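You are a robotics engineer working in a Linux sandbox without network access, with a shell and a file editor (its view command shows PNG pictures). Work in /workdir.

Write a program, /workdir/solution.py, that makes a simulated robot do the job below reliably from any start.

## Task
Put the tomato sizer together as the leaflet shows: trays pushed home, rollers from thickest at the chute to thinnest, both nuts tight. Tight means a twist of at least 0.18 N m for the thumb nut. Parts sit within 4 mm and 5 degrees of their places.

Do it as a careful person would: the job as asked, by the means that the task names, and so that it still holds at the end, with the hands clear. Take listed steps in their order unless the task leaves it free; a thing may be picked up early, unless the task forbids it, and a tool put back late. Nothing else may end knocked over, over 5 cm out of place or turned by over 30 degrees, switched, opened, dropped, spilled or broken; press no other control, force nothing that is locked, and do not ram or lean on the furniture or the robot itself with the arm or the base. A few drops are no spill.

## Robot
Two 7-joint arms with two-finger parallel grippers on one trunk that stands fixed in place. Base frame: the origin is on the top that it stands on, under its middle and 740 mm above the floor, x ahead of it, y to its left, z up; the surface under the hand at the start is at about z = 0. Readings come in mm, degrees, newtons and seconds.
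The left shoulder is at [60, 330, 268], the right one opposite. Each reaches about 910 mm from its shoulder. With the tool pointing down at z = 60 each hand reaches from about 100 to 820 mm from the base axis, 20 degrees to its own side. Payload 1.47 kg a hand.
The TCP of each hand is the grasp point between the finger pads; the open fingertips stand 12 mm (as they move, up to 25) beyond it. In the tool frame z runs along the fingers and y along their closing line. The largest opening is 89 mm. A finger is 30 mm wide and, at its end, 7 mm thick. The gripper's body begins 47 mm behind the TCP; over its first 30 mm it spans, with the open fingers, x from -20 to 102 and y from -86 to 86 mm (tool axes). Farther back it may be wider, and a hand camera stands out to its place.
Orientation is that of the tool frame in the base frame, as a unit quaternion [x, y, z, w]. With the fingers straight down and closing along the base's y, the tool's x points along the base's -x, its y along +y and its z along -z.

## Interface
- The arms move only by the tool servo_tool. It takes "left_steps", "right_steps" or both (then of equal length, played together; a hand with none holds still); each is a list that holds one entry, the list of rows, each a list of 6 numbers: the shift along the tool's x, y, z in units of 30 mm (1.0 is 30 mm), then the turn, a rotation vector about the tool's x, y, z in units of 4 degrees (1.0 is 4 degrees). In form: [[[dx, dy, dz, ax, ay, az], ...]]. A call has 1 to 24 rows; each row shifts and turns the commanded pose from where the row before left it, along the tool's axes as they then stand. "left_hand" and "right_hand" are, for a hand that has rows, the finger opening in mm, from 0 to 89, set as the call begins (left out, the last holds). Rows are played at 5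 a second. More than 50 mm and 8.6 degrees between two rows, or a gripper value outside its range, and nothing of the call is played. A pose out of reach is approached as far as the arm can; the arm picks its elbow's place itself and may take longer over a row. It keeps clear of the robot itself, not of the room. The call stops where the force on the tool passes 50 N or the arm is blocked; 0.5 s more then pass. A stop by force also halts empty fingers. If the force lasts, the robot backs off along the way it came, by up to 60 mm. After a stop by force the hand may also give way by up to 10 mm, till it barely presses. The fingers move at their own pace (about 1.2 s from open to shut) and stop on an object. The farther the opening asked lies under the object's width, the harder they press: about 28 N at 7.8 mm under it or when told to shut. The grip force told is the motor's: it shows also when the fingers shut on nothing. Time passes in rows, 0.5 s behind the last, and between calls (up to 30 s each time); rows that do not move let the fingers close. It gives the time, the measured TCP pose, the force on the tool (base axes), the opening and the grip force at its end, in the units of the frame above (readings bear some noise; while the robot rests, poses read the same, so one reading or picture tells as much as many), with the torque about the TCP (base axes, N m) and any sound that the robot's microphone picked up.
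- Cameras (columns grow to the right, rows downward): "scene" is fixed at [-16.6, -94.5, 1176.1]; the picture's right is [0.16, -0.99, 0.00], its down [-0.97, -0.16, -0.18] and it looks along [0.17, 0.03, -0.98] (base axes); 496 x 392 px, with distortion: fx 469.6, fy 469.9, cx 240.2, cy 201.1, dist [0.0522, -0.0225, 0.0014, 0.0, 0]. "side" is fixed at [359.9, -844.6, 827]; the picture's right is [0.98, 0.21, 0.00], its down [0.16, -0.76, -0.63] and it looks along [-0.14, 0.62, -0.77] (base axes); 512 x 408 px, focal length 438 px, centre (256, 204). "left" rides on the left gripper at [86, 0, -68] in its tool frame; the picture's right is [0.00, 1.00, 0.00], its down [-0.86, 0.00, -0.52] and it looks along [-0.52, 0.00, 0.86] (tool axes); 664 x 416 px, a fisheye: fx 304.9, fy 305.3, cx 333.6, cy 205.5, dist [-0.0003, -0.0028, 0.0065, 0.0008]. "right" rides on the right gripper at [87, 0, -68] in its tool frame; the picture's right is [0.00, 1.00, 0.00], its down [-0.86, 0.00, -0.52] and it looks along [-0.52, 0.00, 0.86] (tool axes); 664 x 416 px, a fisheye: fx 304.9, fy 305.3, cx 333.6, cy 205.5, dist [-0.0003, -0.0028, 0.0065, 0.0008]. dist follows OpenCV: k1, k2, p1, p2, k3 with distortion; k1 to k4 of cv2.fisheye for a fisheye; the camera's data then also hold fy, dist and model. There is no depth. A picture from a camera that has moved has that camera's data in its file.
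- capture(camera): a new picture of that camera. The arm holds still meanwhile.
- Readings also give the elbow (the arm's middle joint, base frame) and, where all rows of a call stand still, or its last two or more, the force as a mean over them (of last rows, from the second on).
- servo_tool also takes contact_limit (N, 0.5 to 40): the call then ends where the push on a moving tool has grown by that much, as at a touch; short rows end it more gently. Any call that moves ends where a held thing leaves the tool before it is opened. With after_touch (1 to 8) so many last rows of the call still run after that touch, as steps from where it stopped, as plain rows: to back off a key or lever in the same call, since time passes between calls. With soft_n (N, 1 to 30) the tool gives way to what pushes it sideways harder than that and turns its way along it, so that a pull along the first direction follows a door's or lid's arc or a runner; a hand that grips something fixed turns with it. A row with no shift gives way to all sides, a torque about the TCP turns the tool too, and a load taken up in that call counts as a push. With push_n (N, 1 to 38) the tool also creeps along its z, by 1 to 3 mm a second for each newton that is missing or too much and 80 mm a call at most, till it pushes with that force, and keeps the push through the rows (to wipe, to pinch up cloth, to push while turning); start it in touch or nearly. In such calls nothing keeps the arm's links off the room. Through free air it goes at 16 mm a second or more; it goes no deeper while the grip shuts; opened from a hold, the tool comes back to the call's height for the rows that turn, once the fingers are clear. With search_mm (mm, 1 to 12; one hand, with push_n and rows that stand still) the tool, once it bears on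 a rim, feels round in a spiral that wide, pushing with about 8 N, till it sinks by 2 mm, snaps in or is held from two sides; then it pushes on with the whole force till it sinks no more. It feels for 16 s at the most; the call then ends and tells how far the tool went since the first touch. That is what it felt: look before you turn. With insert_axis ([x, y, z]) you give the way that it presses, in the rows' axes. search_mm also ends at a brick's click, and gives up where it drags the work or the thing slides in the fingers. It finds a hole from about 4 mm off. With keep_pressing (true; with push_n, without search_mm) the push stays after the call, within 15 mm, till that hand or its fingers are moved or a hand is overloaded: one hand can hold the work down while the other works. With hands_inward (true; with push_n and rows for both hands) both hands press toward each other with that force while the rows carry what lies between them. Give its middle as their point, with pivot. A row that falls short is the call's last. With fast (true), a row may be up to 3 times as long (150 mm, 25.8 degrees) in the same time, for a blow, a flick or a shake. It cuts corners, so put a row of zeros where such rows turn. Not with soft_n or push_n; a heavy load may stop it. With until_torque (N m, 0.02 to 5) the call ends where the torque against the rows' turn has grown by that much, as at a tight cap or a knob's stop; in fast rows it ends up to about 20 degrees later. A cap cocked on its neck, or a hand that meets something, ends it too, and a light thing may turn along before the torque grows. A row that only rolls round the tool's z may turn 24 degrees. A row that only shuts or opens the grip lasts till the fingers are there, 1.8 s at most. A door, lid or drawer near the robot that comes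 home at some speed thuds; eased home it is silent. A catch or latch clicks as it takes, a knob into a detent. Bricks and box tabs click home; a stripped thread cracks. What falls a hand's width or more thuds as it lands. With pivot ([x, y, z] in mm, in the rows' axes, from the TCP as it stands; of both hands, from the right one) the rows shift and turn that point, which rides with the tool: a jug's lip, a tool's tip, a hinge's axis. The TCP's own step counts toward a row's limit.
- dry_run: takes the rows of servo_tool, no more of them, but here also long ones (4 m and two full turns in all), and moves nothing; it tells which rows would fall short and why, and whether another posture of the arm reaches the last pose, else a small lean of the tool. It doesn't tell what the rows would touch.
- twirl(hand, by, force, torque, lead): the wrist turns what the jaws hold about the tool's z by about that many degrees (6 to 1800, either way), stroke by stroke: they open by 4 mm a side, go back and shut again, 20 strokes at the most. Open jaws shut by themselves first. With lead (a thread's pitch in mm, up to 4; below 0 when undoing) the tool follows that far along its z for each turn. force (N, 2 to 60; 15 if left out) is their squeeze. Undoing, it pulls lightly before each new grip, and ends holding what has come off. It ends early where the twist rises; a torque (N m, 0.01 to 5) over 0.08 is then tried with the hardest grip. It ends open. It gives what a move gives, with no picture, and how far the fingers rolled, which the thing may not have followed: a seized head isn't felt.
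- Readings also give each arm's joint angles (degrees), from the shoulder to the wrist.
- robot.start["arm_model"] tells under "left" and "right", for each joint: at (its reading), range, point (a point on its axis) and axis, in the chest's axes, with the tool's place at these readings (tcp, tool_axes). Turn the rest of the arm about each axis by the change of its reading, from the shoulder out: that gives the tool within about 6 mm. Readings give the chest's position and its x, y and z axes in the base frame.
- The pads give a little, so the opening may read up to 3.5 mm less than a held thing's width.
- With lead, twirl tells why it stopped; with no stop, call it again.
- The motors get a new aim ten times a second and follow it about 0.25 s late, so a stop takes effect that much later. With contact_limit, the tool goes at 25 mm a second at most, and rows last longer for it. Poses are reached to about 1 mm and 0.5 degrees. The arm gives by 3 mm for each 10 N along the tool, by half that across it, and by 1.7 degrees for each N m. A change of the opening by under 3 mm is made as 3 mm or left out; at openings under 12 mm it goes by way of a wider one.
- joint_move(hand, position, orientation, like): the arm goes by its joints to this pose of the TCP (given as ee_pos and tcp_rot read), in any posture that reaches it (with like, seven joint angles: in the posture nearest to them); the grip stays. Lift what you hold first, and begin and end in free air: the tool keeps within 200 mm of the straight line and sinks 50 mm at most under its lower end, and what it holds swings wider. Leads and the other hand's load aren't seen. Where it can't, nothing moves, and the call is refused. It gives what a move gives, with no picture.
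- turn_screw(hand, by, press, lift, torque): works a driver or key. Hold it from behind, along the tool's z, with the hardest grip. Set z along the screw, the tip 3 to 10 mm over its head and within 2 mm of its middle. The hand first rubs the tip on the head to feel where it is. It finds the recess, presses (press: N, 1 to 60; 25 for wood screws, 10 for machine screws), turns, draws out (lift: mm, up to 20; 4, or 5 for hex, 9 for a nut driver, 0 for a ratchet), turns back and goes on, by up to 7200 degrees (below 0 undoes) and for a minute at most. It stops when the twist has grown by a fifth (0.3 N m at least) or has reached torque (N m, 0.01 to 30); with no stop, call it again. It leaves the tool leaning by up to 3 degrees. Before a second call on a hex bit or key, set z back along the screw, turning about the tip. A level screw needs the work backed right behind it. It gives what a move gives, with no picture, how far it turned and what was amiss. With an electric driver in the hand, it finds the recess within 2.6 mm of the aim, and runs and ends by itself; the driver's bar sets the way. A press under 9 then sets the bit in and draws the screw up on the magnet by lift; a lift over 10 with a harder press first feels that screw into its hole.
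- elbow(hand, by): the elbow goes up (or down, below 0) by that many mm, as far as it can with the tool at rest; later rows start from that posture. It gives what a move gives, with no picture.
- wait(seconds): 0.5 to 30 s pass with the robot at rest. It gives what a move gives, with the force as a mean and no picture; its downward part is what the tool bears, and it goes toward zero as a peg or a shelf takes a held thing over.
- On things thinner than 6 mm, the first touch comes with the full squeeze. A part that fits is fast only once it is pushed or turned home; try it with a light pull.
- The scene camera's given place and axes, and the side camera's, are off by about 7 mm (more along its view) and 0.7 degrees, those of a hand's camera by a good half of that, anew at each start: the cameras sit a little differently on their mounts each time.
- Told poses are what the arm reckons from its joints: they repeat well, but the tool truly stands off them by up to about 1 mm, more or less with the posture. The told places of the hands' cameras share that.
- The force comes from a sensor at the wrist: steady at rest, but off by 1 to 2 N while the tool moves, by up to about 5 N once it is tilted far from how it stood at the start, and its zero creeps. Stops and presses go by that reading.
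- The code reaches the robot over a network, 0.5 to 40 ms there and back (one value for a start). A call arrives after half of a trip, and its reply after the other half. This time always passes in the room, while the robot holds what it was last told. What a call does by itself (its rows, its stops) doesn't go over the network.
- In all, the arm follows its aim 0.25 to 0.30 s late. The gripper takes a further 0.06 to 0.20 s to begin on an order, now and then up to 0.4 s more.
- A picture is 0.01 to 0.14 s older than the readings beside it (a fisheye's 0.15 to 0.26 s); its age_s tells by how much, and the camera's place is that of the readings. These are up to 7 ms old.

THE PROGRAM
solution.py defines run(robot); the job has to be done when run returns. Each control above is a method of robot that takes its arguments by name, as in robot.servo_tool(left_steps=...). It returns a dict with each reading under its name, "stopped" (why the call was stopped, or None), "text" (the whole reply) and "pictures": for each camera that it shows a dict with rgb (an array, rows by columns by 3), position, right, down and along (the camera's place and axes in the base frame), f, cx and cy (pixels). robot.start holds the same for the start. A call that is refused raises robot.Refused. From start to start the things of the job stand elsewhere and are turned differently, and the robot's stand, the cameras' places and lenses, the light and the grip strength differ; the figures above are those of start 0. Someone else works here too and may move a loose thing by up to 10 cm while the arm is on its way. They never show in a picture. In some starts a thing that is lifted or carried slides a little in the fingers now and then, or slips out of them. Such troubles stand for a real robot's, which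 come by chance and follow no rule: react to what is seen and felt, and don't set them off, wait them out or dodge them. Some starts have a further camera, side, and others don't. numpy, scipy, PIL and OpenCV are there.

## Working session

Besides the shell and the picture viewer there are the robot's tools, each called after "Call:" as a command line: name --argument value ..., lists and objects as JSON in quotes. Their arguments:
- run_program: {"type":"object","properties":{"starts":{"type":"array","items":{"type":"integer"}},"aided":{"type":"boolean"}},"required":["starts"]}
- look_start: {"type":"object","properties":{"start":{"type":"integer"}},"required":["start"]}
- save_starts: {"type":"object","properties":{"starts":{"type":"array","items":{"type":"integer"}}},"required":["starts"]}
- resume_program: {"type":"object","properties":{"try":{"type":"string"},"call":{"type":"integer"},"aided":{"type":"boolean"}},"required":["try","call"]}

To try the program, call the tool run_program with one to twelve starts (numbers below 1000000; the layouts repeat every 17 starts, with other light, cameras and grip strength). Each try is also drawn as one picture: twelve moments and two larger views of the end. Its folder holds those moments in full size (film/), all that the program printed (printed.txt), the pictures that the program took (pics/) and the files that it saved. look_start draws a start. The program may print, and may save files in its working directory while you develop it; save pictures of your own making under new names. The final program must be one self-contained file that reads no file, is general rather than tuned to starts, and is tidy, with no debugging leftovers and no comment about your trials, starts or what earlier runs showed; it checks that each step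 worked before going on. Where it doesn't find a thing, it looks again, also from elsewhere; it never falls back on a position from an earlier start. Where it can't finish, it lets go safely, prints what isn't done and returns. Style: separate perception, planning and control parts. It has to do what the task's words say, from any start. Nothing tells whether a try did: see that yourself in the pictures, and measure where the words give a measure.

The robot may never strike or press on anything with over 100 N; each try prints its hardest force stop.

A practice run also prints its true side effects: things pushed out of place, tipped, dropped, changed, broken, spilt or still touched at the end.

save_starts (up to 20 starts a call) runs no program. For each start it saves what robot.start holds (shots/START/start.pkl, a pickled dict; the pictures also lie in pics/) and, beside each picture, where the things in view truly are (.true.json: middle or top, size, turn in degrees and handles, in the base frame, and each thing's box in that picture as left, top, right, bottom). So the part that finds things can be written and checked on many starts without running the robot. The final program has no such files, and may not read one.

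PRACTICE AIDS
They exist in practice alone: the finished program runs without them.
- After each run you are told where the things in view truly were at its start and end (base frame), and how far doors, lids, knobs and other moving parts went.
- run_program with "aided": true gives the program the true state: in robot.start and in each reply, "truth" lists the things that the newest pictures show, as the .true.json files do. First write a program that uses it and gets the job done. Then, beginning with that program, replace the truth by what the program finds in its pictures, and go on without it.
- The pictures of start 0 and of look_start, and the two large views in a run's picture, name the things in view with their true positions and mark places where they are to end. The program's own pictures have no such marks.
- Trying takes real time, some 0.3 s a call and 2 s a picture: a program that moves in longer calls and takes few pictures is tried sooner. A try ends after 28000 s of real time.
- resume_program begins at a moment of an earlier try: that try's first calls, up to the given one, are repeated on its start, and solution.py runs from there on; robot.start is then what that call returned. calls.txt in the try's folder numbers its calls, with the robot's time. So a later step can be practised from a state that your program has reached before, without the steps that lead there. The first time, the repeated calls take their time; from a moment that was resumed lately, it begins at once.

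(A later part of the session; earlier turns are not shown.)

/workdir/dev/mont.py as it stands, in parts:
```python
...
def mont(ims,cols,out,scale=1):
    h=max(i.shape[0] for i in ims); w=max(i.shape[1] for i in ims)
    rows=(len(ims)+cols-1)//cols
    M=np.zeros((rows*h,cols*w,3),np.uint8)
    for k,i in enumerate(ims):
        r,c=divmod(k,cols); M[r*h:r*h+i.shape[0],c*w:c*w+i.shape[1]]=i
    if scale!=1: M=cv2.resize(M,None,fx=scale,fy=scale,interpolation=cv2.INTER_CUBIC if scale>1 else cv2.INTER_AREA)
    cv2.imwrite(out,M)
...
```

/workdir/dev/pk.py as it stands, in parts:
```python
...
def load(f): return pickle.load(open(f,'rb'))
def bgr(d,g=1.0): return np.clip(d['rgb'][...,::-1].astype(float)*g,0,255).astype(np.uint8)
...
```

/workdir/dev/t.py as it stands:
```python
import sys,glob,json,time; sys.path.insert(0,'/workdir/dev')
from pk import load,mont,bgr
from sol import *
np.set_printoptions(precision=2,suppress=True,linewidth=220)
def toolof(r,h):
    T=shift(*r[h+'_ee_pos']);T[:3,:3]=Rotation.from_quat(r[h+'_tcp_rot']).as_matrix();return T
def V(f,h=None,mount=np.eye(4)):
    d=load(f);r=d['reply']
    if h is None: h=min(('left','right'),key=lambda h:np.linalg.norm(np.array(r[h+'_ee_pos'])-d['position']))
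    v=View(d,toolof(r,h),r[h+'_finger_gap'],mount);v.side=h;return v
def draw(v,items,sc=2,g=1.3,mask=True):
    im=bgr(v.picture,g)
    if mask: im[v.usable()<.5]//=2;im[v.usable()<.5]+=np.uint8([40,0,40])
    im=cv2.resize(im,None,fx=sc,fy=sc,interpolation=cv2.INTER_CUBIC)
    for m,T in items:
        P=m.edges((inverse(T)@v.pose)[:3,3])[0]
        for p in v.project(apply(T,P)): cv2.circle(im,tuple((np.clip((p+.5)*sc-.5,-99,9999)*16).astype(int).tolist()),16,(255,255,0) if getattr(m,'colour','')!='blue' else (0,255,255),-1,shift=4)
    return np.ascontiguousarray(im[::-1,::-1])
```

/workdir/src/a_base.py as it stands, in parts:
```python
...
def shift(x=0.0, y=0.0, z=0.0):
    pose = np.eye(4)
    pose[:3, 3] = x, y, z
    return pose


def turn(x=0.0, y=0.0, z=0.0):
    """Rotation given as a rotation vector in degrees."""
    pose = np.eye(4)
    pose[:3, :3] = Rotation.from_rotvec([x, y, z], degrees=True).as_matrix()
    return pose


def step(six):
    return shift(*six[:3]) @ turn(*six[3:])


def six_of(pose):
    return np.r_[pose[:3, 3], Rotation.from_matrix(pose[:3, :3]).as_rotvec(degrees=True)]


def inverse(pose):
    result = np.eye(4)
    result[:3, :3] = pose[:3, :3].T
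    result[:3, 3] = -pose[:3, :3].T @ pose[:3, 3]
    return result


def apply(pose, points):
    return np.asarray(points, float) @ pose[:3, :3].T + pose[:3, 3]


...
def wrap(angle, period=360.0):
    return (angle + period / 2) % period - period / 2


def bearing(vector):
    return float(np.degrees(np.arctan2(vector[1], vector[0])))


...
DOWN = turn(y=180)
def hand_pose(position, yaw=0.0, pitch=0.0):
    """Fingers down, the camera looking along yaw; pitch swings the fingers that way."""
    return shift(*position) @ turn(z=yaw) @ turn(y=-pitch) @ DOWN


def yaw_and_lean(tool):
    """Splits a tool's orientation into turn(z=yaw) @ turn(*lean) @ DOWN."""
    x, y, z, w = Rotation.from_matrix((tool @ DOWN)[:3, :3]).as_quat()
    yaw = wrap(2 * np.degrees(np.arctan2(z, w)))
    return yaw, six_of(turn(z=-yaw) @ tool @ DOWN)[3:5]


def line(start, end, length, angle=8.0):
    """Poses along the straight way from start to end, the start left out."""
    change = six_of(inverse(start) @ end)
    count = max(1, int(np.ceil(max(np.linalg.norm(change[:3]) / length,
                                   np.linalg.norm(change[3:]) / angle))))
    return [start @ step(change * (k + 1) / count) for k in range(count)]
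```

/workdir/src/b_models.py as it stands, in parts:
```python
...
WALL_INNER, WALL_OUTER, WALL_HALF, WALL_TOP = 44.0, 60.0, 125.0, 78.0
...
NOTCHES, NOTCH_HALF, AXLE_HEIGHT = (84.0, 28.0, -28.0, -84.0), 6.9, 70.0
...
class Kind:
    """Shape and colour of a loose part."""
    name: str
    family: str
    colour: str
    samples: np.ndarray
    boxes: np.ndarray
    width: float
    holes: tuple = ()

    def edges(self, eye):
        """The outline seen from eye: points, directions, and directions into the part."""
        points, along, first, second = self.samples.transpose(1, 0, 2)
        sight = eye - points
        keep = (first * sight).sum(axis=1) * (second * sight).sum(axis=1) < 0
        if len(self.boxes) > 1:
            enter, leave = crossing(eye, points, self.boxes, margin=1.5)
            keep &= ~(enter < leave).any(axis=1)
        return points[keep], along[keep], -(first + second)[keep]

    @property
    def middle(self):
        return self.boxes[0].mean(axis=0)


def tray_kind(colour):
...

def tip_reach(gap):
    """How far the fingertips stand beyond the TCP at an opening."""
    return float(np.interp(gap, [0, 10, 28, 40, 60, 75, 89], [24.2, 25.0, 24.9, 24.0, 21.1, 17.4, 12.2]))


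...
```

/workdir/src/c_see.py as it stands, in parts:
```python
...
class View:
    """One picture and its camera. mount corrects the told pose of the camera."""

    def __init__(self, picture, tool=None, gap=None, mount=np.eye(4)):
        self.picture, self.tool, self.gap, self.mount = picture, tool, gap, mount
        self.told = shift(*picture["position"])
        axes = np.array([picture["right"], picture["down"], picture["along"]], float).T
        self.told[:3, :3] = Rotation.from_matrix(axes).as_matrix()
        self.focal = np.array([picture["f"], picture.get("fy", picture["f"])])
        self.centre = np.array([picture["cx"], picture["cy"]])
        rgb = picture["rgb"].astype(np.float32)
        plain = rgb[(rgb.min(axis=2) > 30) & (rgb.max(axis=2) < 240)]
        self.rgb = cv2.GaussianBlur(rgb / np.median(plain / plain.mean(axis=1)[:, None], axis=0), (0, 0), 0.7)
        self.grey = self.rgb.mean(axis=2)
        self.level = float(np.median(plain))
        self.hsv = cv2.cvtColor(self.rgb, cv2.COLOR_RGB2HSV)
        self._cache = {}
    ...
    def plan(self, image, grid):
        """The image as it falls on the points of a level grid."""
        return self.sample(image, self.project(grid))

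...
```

View /workdir/v/m2.png

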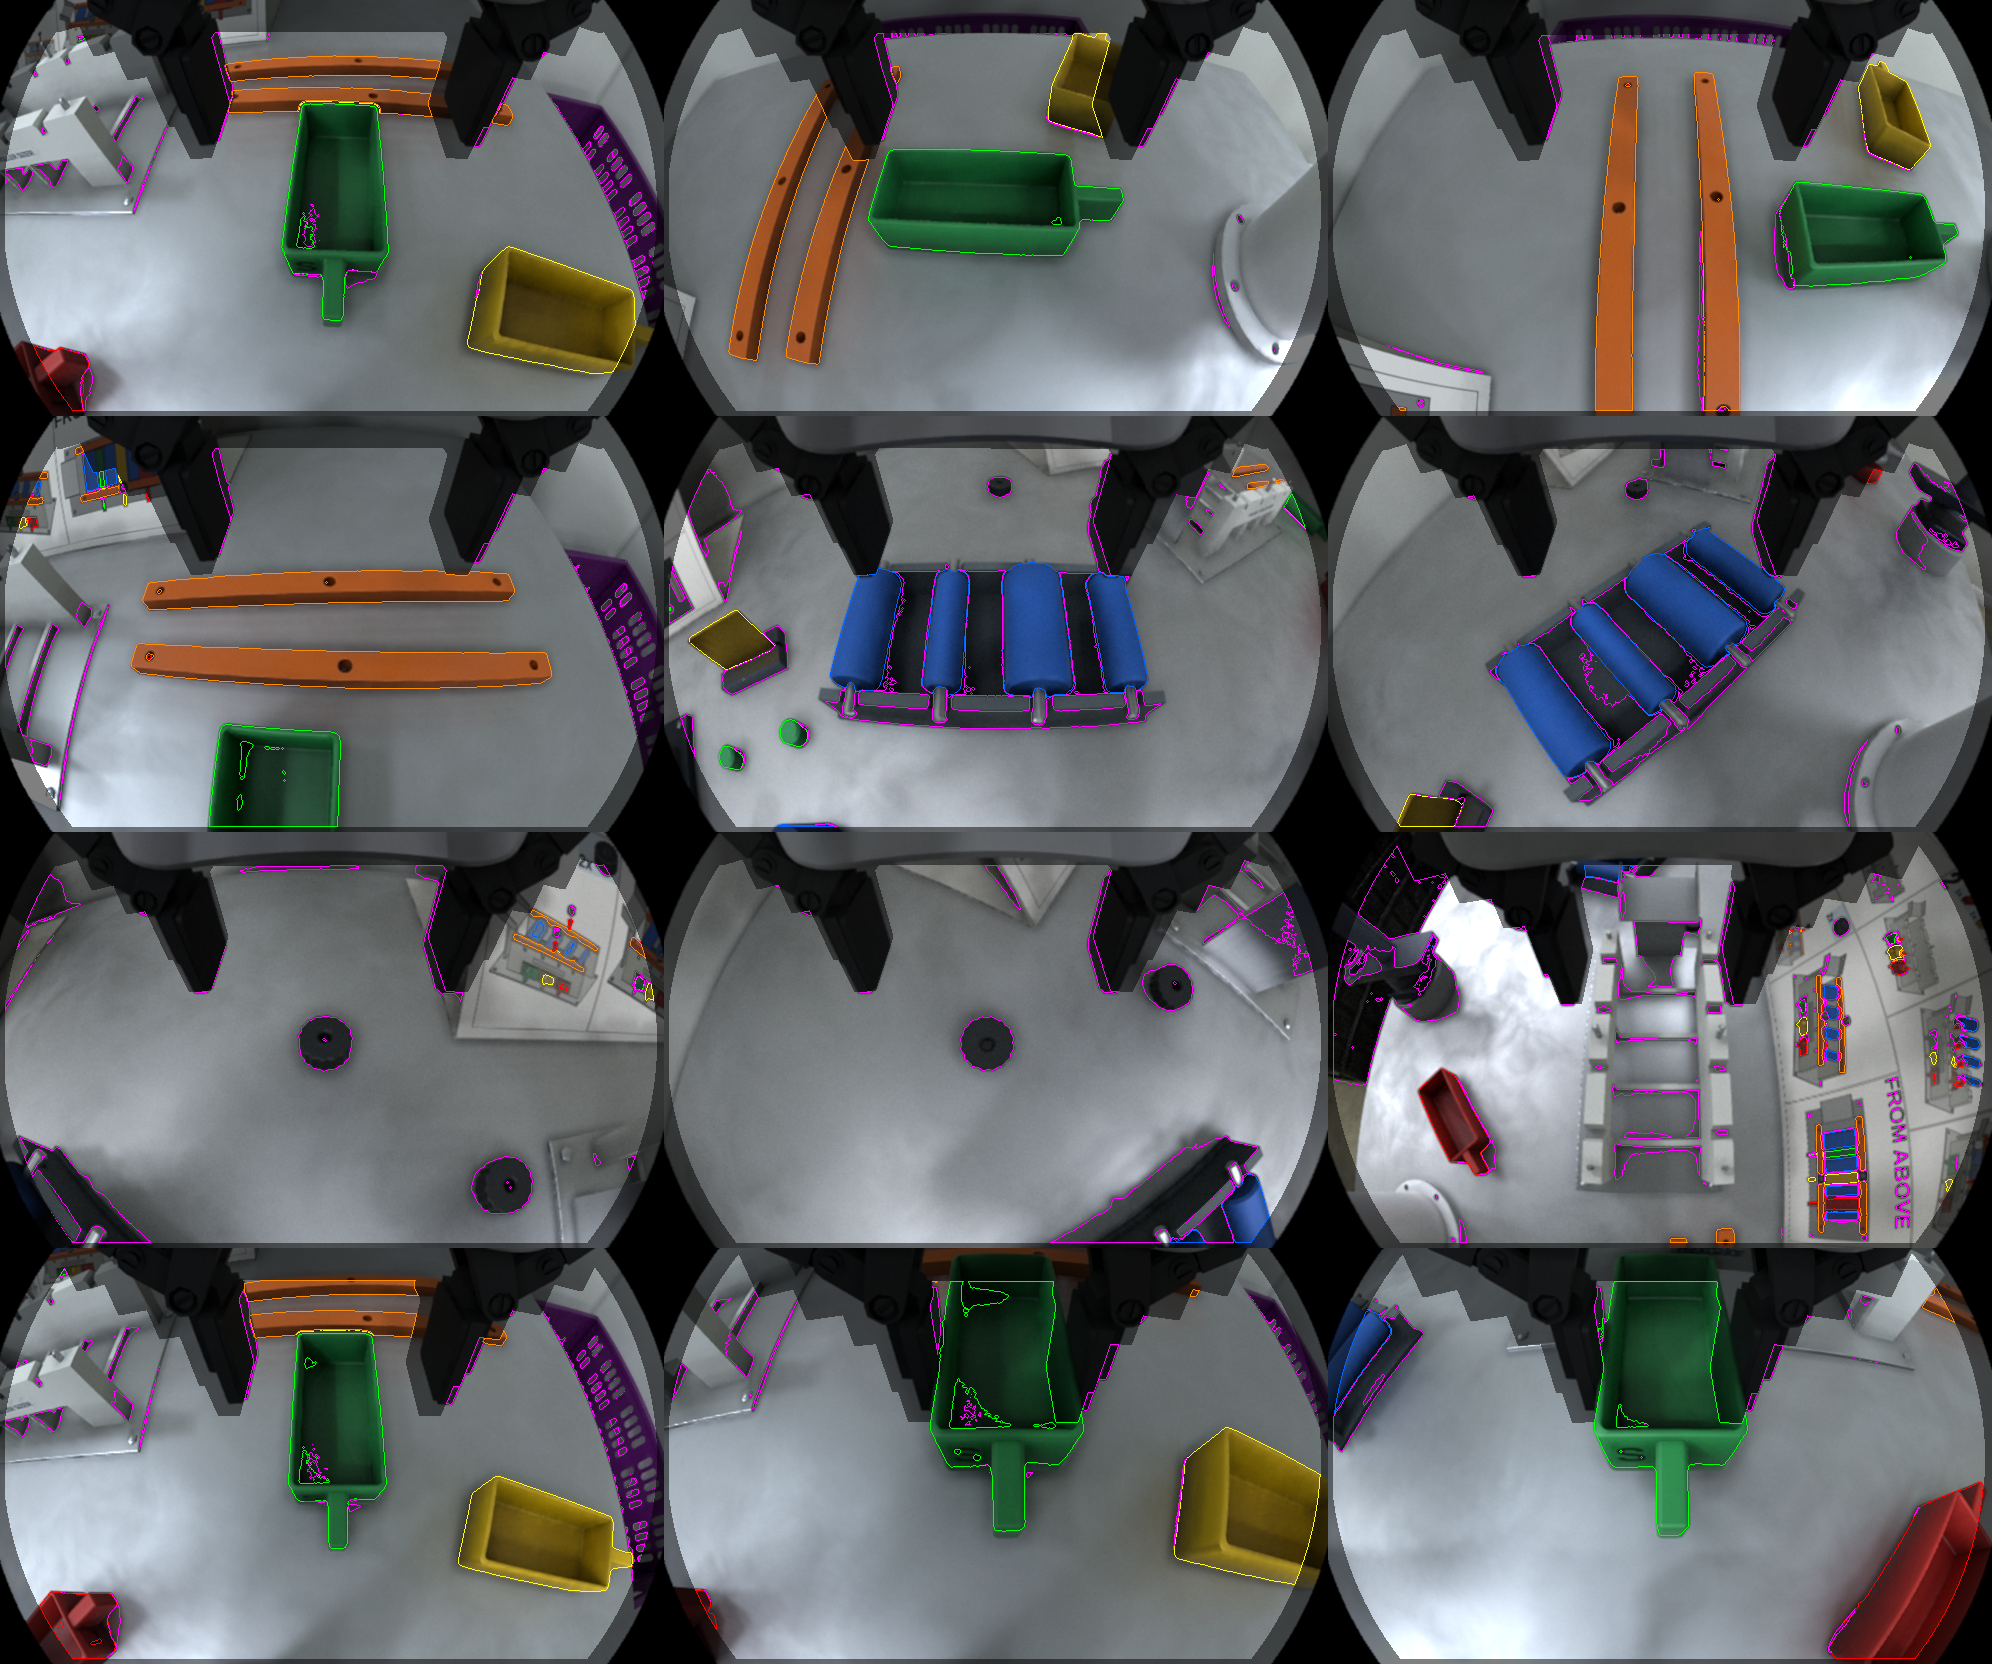

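```bash
cd /workdir && df -h . | tail -1; ls runs/009_start0 runs/009_start0/pics; cat runs/009_start0/pics/$(ls runs/009_start0/pics | grep json | head -1); head -20 runs/009_start0/calls.txt | cut -c1-250; cat > dev/t2.py <<'E'
from t import *
cal=np.load('dev/cal0.npy')
fs=[f'runs/009_start0/{n}.pkl' for n in 'b0 b1 b2 b3 b4 n0 n1 n2 n3 n4'.split()]+[f'runs/008_start0/{n}.pkl' for n in 'r1 r2'.split()]
ims=[]
for f in fs:
    v=V(f);im=bgr(v.picture,1.5)
    ims.append(np.ascontiguousarray(im[::-1,::-1]))
mont(ims,3,'v/m2.png')
E
python3 dev/t2.py; ls v pics
```

```text
/dev/vda        252G  1.6G   80G   2% /
runs/009_start0:
b0.pkl
b1.pkl
b2.pkl
b3.pkl
b4.pkl
calls.txt
film
film.png
n0.pkl
n1.pkl
n2.pkl
n3.pkl
n4.pkl
n5.pkl
pics
printed.txt
solution.py

runs/009_start0/pics:
000_left.json
000_left.png
000_right.json
000_right.png
000_scene.json
000_scene.png
000_side.json
000_side.png
008_right.json
008_right.png
013_right.json
013_right.png
018_right.json
018_right.png
021_right.json
021_right.png
027_right.json
027_right.png
035_left.json
035_left.png
039_left.json
039_left.png
044_left.json
044_left.png
048_left.json
048_left.png
060_left.json
060_left.png
064_left.json
064_left.png
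{"position": [296.8, 82.3, 373.1], "right": [0.0017, 1.0, -0.0012], "down": [0.8559, -0.0008, 0.5171], "along": [0.5171, -0.002, -0.8559], "f": 304.9, "cx": 333.6, "cy": 205.5, "fy": 305.3, "dist": [-0.0003, -0.0028, 0.0065, 0.0008], "model": "fisheye", "age_s": 0.201}1 3.2 s servo_tool
2 4.0 s servo_tool
3 10.1 s servo_tool
4 10.9 s servo_tool
5 11.7 s servo_tool
6 12.7 s wait
7 12.7 s capture
8 14.0 s servo_tool
9 15.4 s servo_tool
10 16.4 s wait
11 16.4 s capture
12 20.4 s servo_tool
13 21.2 s servo_tool
14 22.2 s wait
15 22.2 s capture
16 23.9 s servo_tool
17 24.9 s wait
18 25.0 s capture
19 30.9 s servo_tool
20 32.1 s servo_tool
pics:

v:
a.png
m1.png
m2.png
```

View /workdir/v/m2.png

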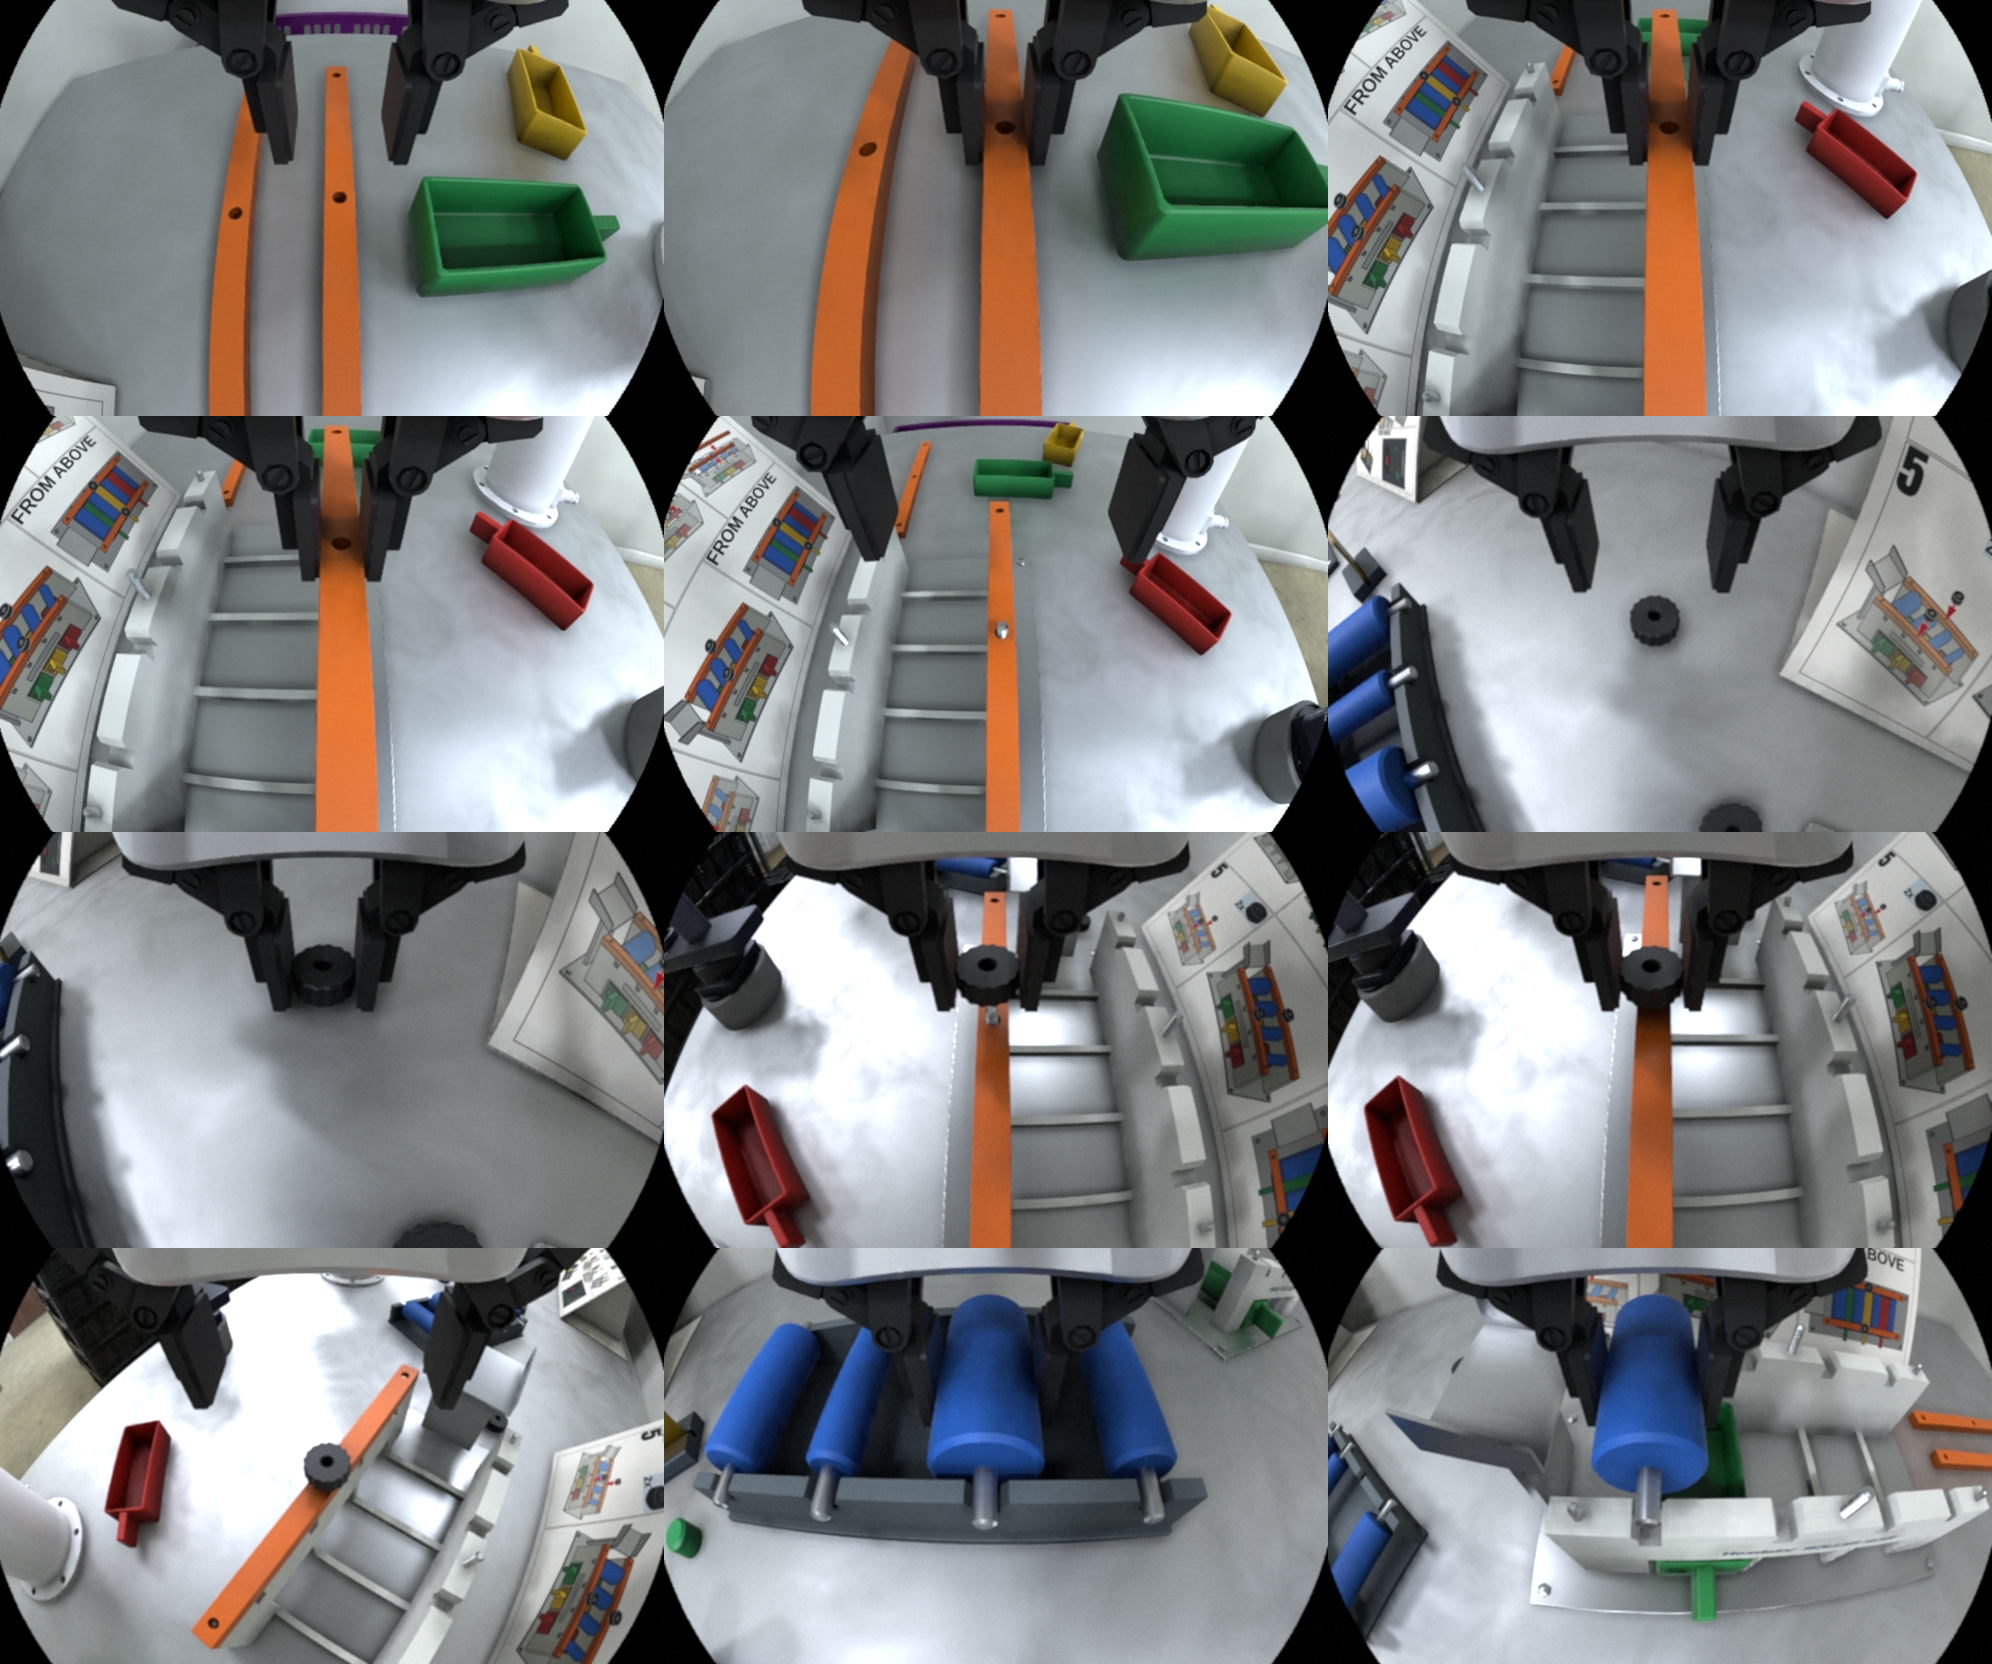

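```bash
cd /workdir && python3 - <<'E'
import pickle,numpy as np
for s in (0,1,5,10,12):
    d=pickle.load(open(f'shots/{s}/start.pkl','rb'))
    if s==0: print([k for k in d]); print(d['arm_model']['right'])
    print(s,d['chest position'],d['left_ee_pos'],d['right_ee_pos'],d['left_tcp_rot'],d['right_tcp_rot'],d['left_joint angles'],d['right_joint angles'])
for s in range(17):
    d=pickle.load(open(f'shots/{s}/start.pkl','rb'));print(s,d['left_ee_pos'],d['right_ee_pos'],d['left_joint angles'][6],d['right_joint angles'][6],d['left_finger_gap'],[ (k,p['rgb'].shape,round(p['f'])) for k,p in d['pictures'].items()])
E
grep -n "dry_run" -r runs/00[5-6]_start0/solution.py | head; head -c 1500 runs/005_start0/printed.txt
```

```text
['stopped', 'text', 'time', 'left_ee_pos', 'left_tcp_rot', 'left_contact_force', 'left_ft_torque', 'left_finger_gap', 'left_grasp_force', 'left_joint angles', 'left_elbow', 'right_ee_pos', 'right_tcp_rot', 'right_contact_force', 'right_ft_torque', 'right_finger_gap', 'right_grasp_force', 'right_joint angles', 'right_elbow', 'chest position', 'chest axes', 'pictures', 'arm_model']
{'at': [60.4, -31.33, -22.07, 114.48, -11.42, 94.91, -139.89], 'range': [[-175.0, 175.0], [-116.0, 118.0], [-175.0, 175.0], [-3.0, 181.0], [-175.0, 175.0], [-95.0, 178.0], [-175.0, 175.0]], 'point': [[60.0, -330.0, 0.0], [60.0, -330.0, 0.0], [-15.3, -462.5, 250.3], [22.4, -436.1, 275.6], [287.5, -231.0, 380.3], [287.5, -231.0, 380.3], [345.5, -182.0, 283.2]], 'axis': [[0.0, 0.0, 1.0], [-0.8695, 0.4939, 0.0], [-0.2568, -0.4521, 0.8542], [-0.6473, 0.7368, 0.1954], [0.7596, 0.6449, 0.0846], [-0.6471, 0.7624, -0.002], [0.0005, -0.0021, -1.0]], 'slides': [False, False, False, False, False, False, False], 'tcp': [345.6, -182.3, 133.4], 'tool_axes': [[-1.0, -0.0036, -0.0005], [-0.0036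, 1.0, -0.0021], [0.0005, -0.0021, -1.0]]}
0 [-0.1, -0.1, 268.0] [383.3, 82.3, 305.2] [345.5, -182.4, 401.4] [0.001, 1.0, 0.0, 0.0] [-0.002, 1.0, -0.001, 0.0] [43.9, -14.1, -5.8, 118.9, -1.5, 75.1, -141.4] [60.4, -31.3, -22.1, 114.5, -11.4, 94.9, -139.9]
1 [0.0, -0.1, 268.0] [462.6, -9.6, 333.9] [68.6, -730.2, 354.2] [0.0, 1.0, 0.0, 0.0] [-0.001, 1.0, 0.0, -0.001] [31.0, 9.8, 10.3, 87.8, -1.8, 82.6, -138.6] [-79.1, -15.1, -8.2, 111.7, -2.3, 83.3, 93.2]
5 [-0.1, 0.0, 268.0] [382.6, 324.8, 343.6] [379.8, -97.6, 388.3] [0.0, 1.0, 0.0, 0.001] [0.001, 1.0, 0.0, 0.0] [77.5, -55.2, -44.5, 122.9, -35.9, 100.4, -139.4] [47.3, -15.2, -9.4, 106.1, -2.4, 88.9, -141.6]
10 [0.1, -0.2, 267.9] [454.1, -89.1, 298.8] [68.6, -730.4, 306.2] [0.0, 1.0, 0.0, 0.0] [0.0, 1.0, 0.0, 0.0] [41.2, 19.9, 7.0, 79.7, -2.4, 80.5, -131.8] [-86.9, -15.3, -1.6, 119.9, -0.4, 75.3, 91.6]
12 [0.2, 0.1, 268.0] [318.0, -41.3, 405.7] [68.3, -730.5, 320.5] [0.0, 1.0, 0.0, 0.0] [0.002, 1.0, 0.001, -0.001] [40.0, -3.2, 14.5, 91.1, 0.8, 92.0, -125.4] [-87.4, -15.2, -1.2, 117.5, -0.4, 77.8, 91.7]
0 [383.3, 82.3, 305.2] [345.5, -182.4, 401.4] -141.4 -139.9 88.8 [('scene', (392, 496, 3), 470), ('right', (416, 664, 3), 305), ('left', (416, 664, 3), 305), ('side', (408, 512, 3), 438)]
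1 [462.6, -9.6, 333.9] [68.6, -730.2, 354.2] -138.6 93.2 88.9 [('scene', (392, 496, 3), 344), ('right', (416, 664, 3), 305), ('left', (416, 664, 3), 305), ('side', (408, 512, 3), 373)]
2 [310.1, 239.4, 385.4] [508.4, -53.0, 339.2] -136.2 -144.7 88.7 [('scene', (392, 496, 3), 529), ('right', (416, 664, 3), 305), ('left', (416, 664, 3), 305), ('side', (408, 512, 3), 560)]
3 [389.2, 39.0, 328.7] [356.1, -295.7, 338.4] -139.6 -138.7 88.9 [('scene', (392, 496, 3), 529), ('right', (416, 664, 3), 305), ('left', (416, 664, 3), 305), ('side', (408, 512, 3), 560)]
4 [462.7, -18.6, 328.4] [362.6, -403.4, 310.4] -137.7 149.3 88.8 [('scene', (392, 496, 3), 444), ('right', (416, 664, 3), 305), ('left', (416, 664, 3), 305), ('side', (408, 512, 3), 412)]
5 [382.6, 324.8, 343.6] [379.8, -97.6, 388.3] -139.4 -141.6 88.8 [('scene', (392, 496, 3), 529), ('right', (416, 664, 3), 305), ('left', (416, 664, 3), 305), ('side', (408, 512, 3), 508)]
6 [358.0, 157.7, 322.6] [377.9, -102.9, 334.0] -137.5 -141.6 88.9 [('scene', (392, 496, 3), 506), ('right', (416, 664, 3), 305), ('left', (416, 664, 3), 305), ('side', (408, 512, 3), 462)]
7 [351.5, 172.9, 356.4] [402.5, -228.7, 322.0] -138.6 -138.9 88.8 [('scene', (392, 496, 3), 517), ('right', (416, 664, 3), 305), ('left', (416, 664, 3), 305), ('side', (408, 512, 3), 461)]
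8 [369.1, 278.3, 379.1] [382.0, -87.2, 341.4] -140.8 -141.3 88.8 [('scene', (392, 496, 3), 426), ('right', (416, 664, 3), 305), ('left', (416, 664, 3), 305), ('side', (408, 512, 3), 507)]
9 [391.1, 19.7, 398.7] [368.3, -279.8, 361.8] -137.6 -138.9 88.7 [('scene', (392, 496, 3), 520), ('right', (416, 664, 3), 305), ('left', (416, 664, 3), 305), ('side', (408, 512, 3), 498)]
10 [454.1, -89.1, 298.8] [68.6, -730.4, 306.2] -131.8 91.6 88.8 [('scene', (392, 496, 3), 351), ('right', (416, 664, 3), 305), ('left', (416, 664, 3), 305), ('side', (408, 512, 3), 425)]
11 [381.6, 88.1, 324.3] [327.5, -214.5, 356.2] -141.0 -138.8 88.8 [('scene', (392, 496, 3), 509), ('right', (416, 664, 3), 305), ('left', (416, 664, 3), 305), ('side', (408, 512, 3), 560)]
12 [318.0, -41.3, 405.7] [68.3, -730.5, 320.5] -125.4 91.7 89.0 [('scene', (392, 496, 3), 318), ('right', (416, 664, 3), 305), ('left', (416, 664, 3), 305), ('side', (408, 512, 3), 560)]
13 [406.6, 221.0, 296.4] [346.6, -181.5, 383.3] -156.2 -138.1 88.9 [('scene', (392, 496, 3), 443), ('right', (416, 664, 3), 305), ('left', (416, 664, 3), 305), ('side', (408, 512, 3), 560)]
14 [316.5, -50.4, 404.0] [357.3, -440.8, 347.3] -124.1 144.5 88.8 [('scene', (392, 496, 3), 330), ('right', (416, 664, 3), 305), ('left', (416, 664, 3), 305), ('side', (408, 512, 3), 435)]
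15 [383.7, 79.2, 325.3] [156.3, -718.8, 357.4] -140.5 104.9 88.9 [('scene', (392, 496, 3), 460), ('right', (416, 664, 3), 305), ('left', (416, 664, 3), 305), ('side', (408, 512, 3), 445)]
16 [384.6, 72.4, 303.9] [338.0, -198.2, 393.3] -141.0 -139.7 88.7 [('scene', (392, 496, 3), 245), ('right', (416, 664, 3), 305), ('left', (416, 664, 3), 305), ('side', (408, 512, 3), 471)]
runs/005_start0/solution.py:61:        r=robot.dry_run(right_steps=[b.rows(p,R,np.array(tgt,float),rz(yaw)@DOWN,200,45)])
runs/006_start0/solution.py:70:            t=robot.dry_run(right_steps=[rows])['text']
{'stopped': None, 'right hand would fall short': "row 3 (row 3: the arm would meet the robot's body; short by 131.0 mm and 14.0 degrees; no clear posture reaches the last pose from here)"} right hand would fall short: row 3 (row 3: the arm would meet the robot's body; short by 131.0 mm and 14.0 degrees; no clear posture reaches the last pose from here)
{'stopped': None, 'right hand would fall short': 'row 3 (row 3: joint 2, 7 at its end (1 is at the shoulder); short by 100.0 mm and 29.0 degrees; no clear posture reaches the last pose from here)'} right hand would fall short: row 3 (row 3: joint 2, 7 at its end (1 is at the shoulder); short by 100.0 mm and 29.0 degrees; no clear posture reaches the last pose from here)
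{'stopped': None, 'right hand would fall short': 'row 3, 4 (row 3: the arm is stretched; short by 91.0 mm and 0.0 degrees; no clear posture reaches the last pose from here)'} right hand would fall short: row 3, 4 (row 3: the arm is stretched; short by 91.0 mm and 0.0 degrees; no clear posture reaches the last pose from here)
{'stopped': None, 'right hand would fall short': "row 3 (row 3: the arm would meet the robot's body; short by 26.0 mm and 5.0 degrees; no clear posture reaches the last pose from here; it does with the tool turned by [0.0, 30.0, 0.0] degrees about the base axes)"} right hand would fall short: row 3 (row 3: the arm would meet the robot's body; short by 26.0 mm and 5.0 degrees; no clear posture reaches the last pose from here; it does with the
```

```bash
cd /workdir && cat > dev/hook.py <<'E'


# ---- development logging (not part of the final file)
import pickle as _pickle, time as _time, traceback as _tb, sys as _sys
np.set_printoptions(precision=1, suppress=True, linewidth=220)
_run = run


class _Log:
    def __init__(self, robot):
        self._robot, self.start, self.Refused, self._log = robot, robot.start, robot.Refused, []
        self._log.append(("start", {}, self._small(robot.start)))

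    def _small(self, reply):
        reply = dict(reply)
        if reply.get("pictures"):
            reply["pictures"] = {k: {**p, "rgb": cv2.imencode(".png", p["rgb"])[1]} for k, p in reply["pictures"].items()}
        return reply

    def __getattr__(self, name):
        def call(**kw):
            try:
                reply = getattr(self._robot, name)(**kw)
            except self.Refused as e:
                self._log.append((name, kw, {"refused": str(e)}))
                print("   REFUSED", name, e)
                raise
            self._log.append((name, kw, self._small(reply)))
            return reply
        return call


def run(robot):
    log = _Log(robot)
    globals()["_LOG"] = log
    try:
        _run(log)
    except Exception:
        _tb.print_exc(file=_sys.stdout)
    finally:
        _pickle.dump(log._log, open("log.pkl", "wb"))
E
cat > src/e_arm.py <<'E'


# =============================================================================
# Control
# =============================================================================

ROW_UNITS = np.array([30.0, 30.0, 30.0, 4.0, 4.0, 4.0])
MOST_ROWS = 24


class Arm:
    """One arm with its readings, its commanded pose and its camera."""

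    def __init__(self, robot, side):
        self.robot, self.side = robot, side
        self.sign = 1 if side == "right" else -1
        self.shoulder = np.array(robot.start["arm_model"][side]["point"][0][:2])
        self.mount, self.calibrated = HAND_CAMERA, False
        self.read(robot.start)
        self.aim = self.pose

    def read(self, reply):
        self.reply = reply
        self.pose = shift(*reply[f"{self.side}_ee_pos"])
        self.pose[:3, :3] = Rotation.from_quat(reply[f"{self.side}_tcp_rot"]).as_matrix()
        self.force = np.array(reply[f"{self.side}_contact_force"])
        self.gap = reply[f"{self.side}_finger_gap"]
        self.roll = -180 - reply[f"{self.side}_joint angles"][6]

    def steps(self, poses):
        rows = [(six_of(inverse(a) @ b) / ROW_UNITS).tolist() for a, b in zip([self.aim] + poses, poses)]
        return {f"{self.side}_steps": [rows]}

    def reaches(self, poses):
        try:
            return "fall short" not in self.robot.dry_run(**self.steps(poses))["text"]
        except self.robot.Refused:
            return False

    def play(self, poses, grip=None, **options):
        """Moves through the poses. Returns why the move was stopped, or None."""
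        if grip is not None:
            options[f"{self.side}_hand"] = float(grip)
        for first in range(0, len(poses), MOST_ROWS):
            part = poses[first:first + MOST_ROWS]
            self.read(self.robot.servo_tool(**self.steps(part), **options))
            lag = six_of(inverse(self.pose) @ part[-1])
            slack = np.array([0.6, 0.6, 0.6, 0.33, 0.33, 0.33])
            self.aim = self.pose @ step(np.clip(lag, -slack, slack))
            if self.reply["stopped"] or "push_n" in options:
                self.aim = self.pose
                return self.reply["stopped"]
        return None

    def move(self, target, length=40.0, **options):
        return self.play(line(self.aim, target, length), **options)

    def look(self):
        self.read(self.robot.wait(seconds=0.5))
        picture = self.robot.capture(camera=self.side)["pictures"][self.side]
        return View(picture, self.pose, self.gap, self.mount)
E
python3 - <<'E'
import re
s=open('/workdir/src/c_see.py').read()
s=s.replace('''    """One picture and its camera. mount corrects the told pose of the camera."""

    def __init__(self, picture, tool=None, gap=None, mount=np.eye(4)):
        self.picture, self.tool, self.gap, self.mount = picture, tool, gap, mount
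        self.told = shift(*picture["position"])
        axes = np.array([picture["right"], picture["down"], picture["along"]], float).T
        self.told[:3, :3] = Rotation.from_matrix(axes).as_matrix()
''','''    """One picture and its camera. A hand camera rides at mount on the tool."""

    def __init__(self, picture, tool=None, gap=None, mount=None):
        self.picture, self.tool, self.gap = picture, tool, gap
        if tool is None:
            self.pose = shift(*picture["position"])
            axes = np.array([picture["right"], picture["down"], picture["along"]], float).T
            self.pose[:3, :3] = Rotation.from_matrix(axes).as_matrix()
        else:
            self.pose = tool @ mount
''')
s=s.replace('''    @property
    def pose(self):
        return self.told @ self.mount

''','')
s+='''

def level_grid(x, y, z, cell):
    """Points of a level grid; rows run along x, columns along y."""
    xs, ys = np.meshgrid(np.arange(*x, cell), np.arange(*y, cell), indexing="ij")
    return np.dstack([xs, ys, np.full(xs.shape, float(z))])


def gradient(image):
    image = cv2.GaussianBlur(image, (0, 0), 0.7)
    return np.dstack([cv2.Sobel(image, -1, 1, 0), cv2.Sobel(image, -1, 0, 1)]) / 8


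def find_sizer(view):
    """The rough pose of the sizer, told by its notched wall tops, and a score from 0 to 1."""
    grid = level_grid((50, 750), (-850, 850), WALL_TOP + 2, 2.0)
    slopes = gradient(np.log(view.plan(view.rgb.min(axis=2), grid) + 10))
    slopes /= np.linalg.norm(slopes, axis=2, keepdims=True) + 0.02
    patch = level_grid((-100, 101), (-150, 151), 0, 2.0)
    best = 0.0, None
    for yaw in range(-30, 31, 2):
        x, y, _ = np.moveaxis(apply(turn(z=-yaw), patch), 2, 0)
        inside = np.minimum(np.minimum(abs(x) - WALL_INNER, WALL_OUTER - abs(x)), WALL_HALF - abs(y))
        inside = np.minimum(inside, np.abs(y[..., None] - NOTCHES).min(axis=2) - NOTCH_HALF)
        template = gradient(np.clip(inside / 2 + 0.5, 0, 1).astype(np.float32))
        template /= np.linalg.norm(template, axis=2).sum()
        _, score, _, (column, row) = cv2.minMaxLoc(cv2.matchTemplate(slopes, template, cv2.TM_CCORR))
        if score > best[0]:
            best = score, shift(*(grid[row, column] - patch[0, 0])[:2]) @ turn(z=yaw)
    return best
'''
open('/workdir/src/c_see.py','w').write(s)
s=open('/workdir/src/b_models.py').read()
s=s.replace('''def tip_reach(gap):''','''HAND_CAMERA = shift(86.7, 0, -68) @ turn(z=90) @ turn(x=-31.14)


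def tip_reach(gap):''')
open('/workdir/src/b_models.py','w').write(s)
E
cat > dev/gather.py <<'E'

def polar(arm,t):
    v=t[:2,3]-arm.shoulder;yaw,lean=yaw_and_lean(t);az=bearing(v);return np.r_[np.hypot(*v),az,t[2,3],-178+wrap(arm.sign*(yaw-az)+178),lean]
def swing(arm,t,z):
    a=polar(arm,arm.aim);b=polar(arm,t);a[3]=arm.roll+wrap(a[3]-arm.roll)
    z=max(z,a[2],b[2]);up=shift(z=z-a[2])@arm.aim;a[2]=b[2]=z;P=[]
    n=int(max(abs(a[0]-b[0])/30,abs(a[1]-b[1])*max(a[0],b[0])/57/30,abs(b[1]-a[1]+arm.sign*(b[3]-a[3]))/6.5,abs(a[4:]-b[4:]).max()/4))+1
    for k in range(n):
        q=a+(b-a)*(k+1)/n;P.append(shift(*(arm.shoulder+q[0]*np.array([np.cos(np.radians(q[1])),np.sin(np.radians(q[1]))])),z)@turn(z=q[1]+arm.sign*q[3])@turn(*q[4:])@DOWN)
    return line(arm.aim,up,40)+P+line(P[-1],t,40)
def viewing(target,yaw,pitch,reach):
    return hand_pose(target,yaw,pitch)@shift(*-apply(HAND_CAMERA,[0,-.15*reach,reach]))
def attempt(arm,t,z=200,tag=''):
    w=polar(arm,t)[3]
    if not -348<w<-12: return False
    P=swing(arm,t,z);k=max(1,-(-len(P)//10));ok=arm.reaches(P[::-1][::k][::-1])
    if ok:
        s=arm.play(P);print(tag,arm.side,len(_LOG._log),polar(arm,t),s,six_of(inverse(t)@arm.pose),round(arm.roll))
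    return ok
def park(arm):
    az=-75*arm.sign
    attempt(arm,hand_pose([*(arm.shoulder+330*np.array([np.cos(np.radians(az)),np.sin(np.radians(az))])),320],az+180),320,'park') or print('NOPARK')
def run(robot):
    arms=[Arm(robot,s) for s in('right','left')]
    for a in arms: park(a)
    vs=[View(robot.capture(camera=c)['pictures'][c]) for c in('scene','side') if c in robot.start['pictures']]
    vs+=[View(robot.start['pictures'][a.side]) for a in arms]
    r=[find_sizer(v) for v in vs];print([(round(s,2),six_of(p)[[0,1,5]]) for s,p in r]);F=max(r,key=lambda e:e[0])[1]
    for a in arms:
        n=0
        for yaw,pitch,d in((-90,-25,200),(-45,0,220),(0,-25,200),(0,20,260),(45,-15,260),(90,-25,200),(135,0,260),(180,-25,200))[::-a.sign]:
            if attempt(a,viewing(apply(F,[0,0,78]),yaw,pitch,d),220,f'frame {yaw} {pitch}'): a.look();n+=1
        if a.side=='right':
            for yaw in (0,15,-15):
                if attempt(a,viewing(apply(F,[190,0,130]),yaw,20,330),250,'leaflet'): a.look();break
        for x,y in((-170,-280),(90,-280),(90,300),(-130,300)):
            p=apply(F,[x,y,0])
            if (p[1]<60)==(a.side=='right'):
                for yaw in (0,30,-30,180,90,-90):
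                    if attempt(a,viewing(p,yaw,-25,400),300,f'survey {x} {y} {yaw}'): a.look();break
        park(a)
E
cat src/a_base.py src/b_models.py src/c_see.py src/e_arm.py dev/gather.py dev/hook.py > solution.py; python3 -c "
import solution as s,pickle,time
d=pickle.load(open('shots/3/start.pkl','rb'));t=time.time();r=s.find_sizer(s.View(d['pictures']['scene']));print(r,time.time()-t)"
```

```text
(0.745337724685669, array([[   1.,    0.,    0.,  388.],
       [   0.,    1.,    0., -130.],
       [   0.,    0.,    1.,    0.],
       [   0.,    0.,    0.,    1.]])) 0.5682716369628906
```

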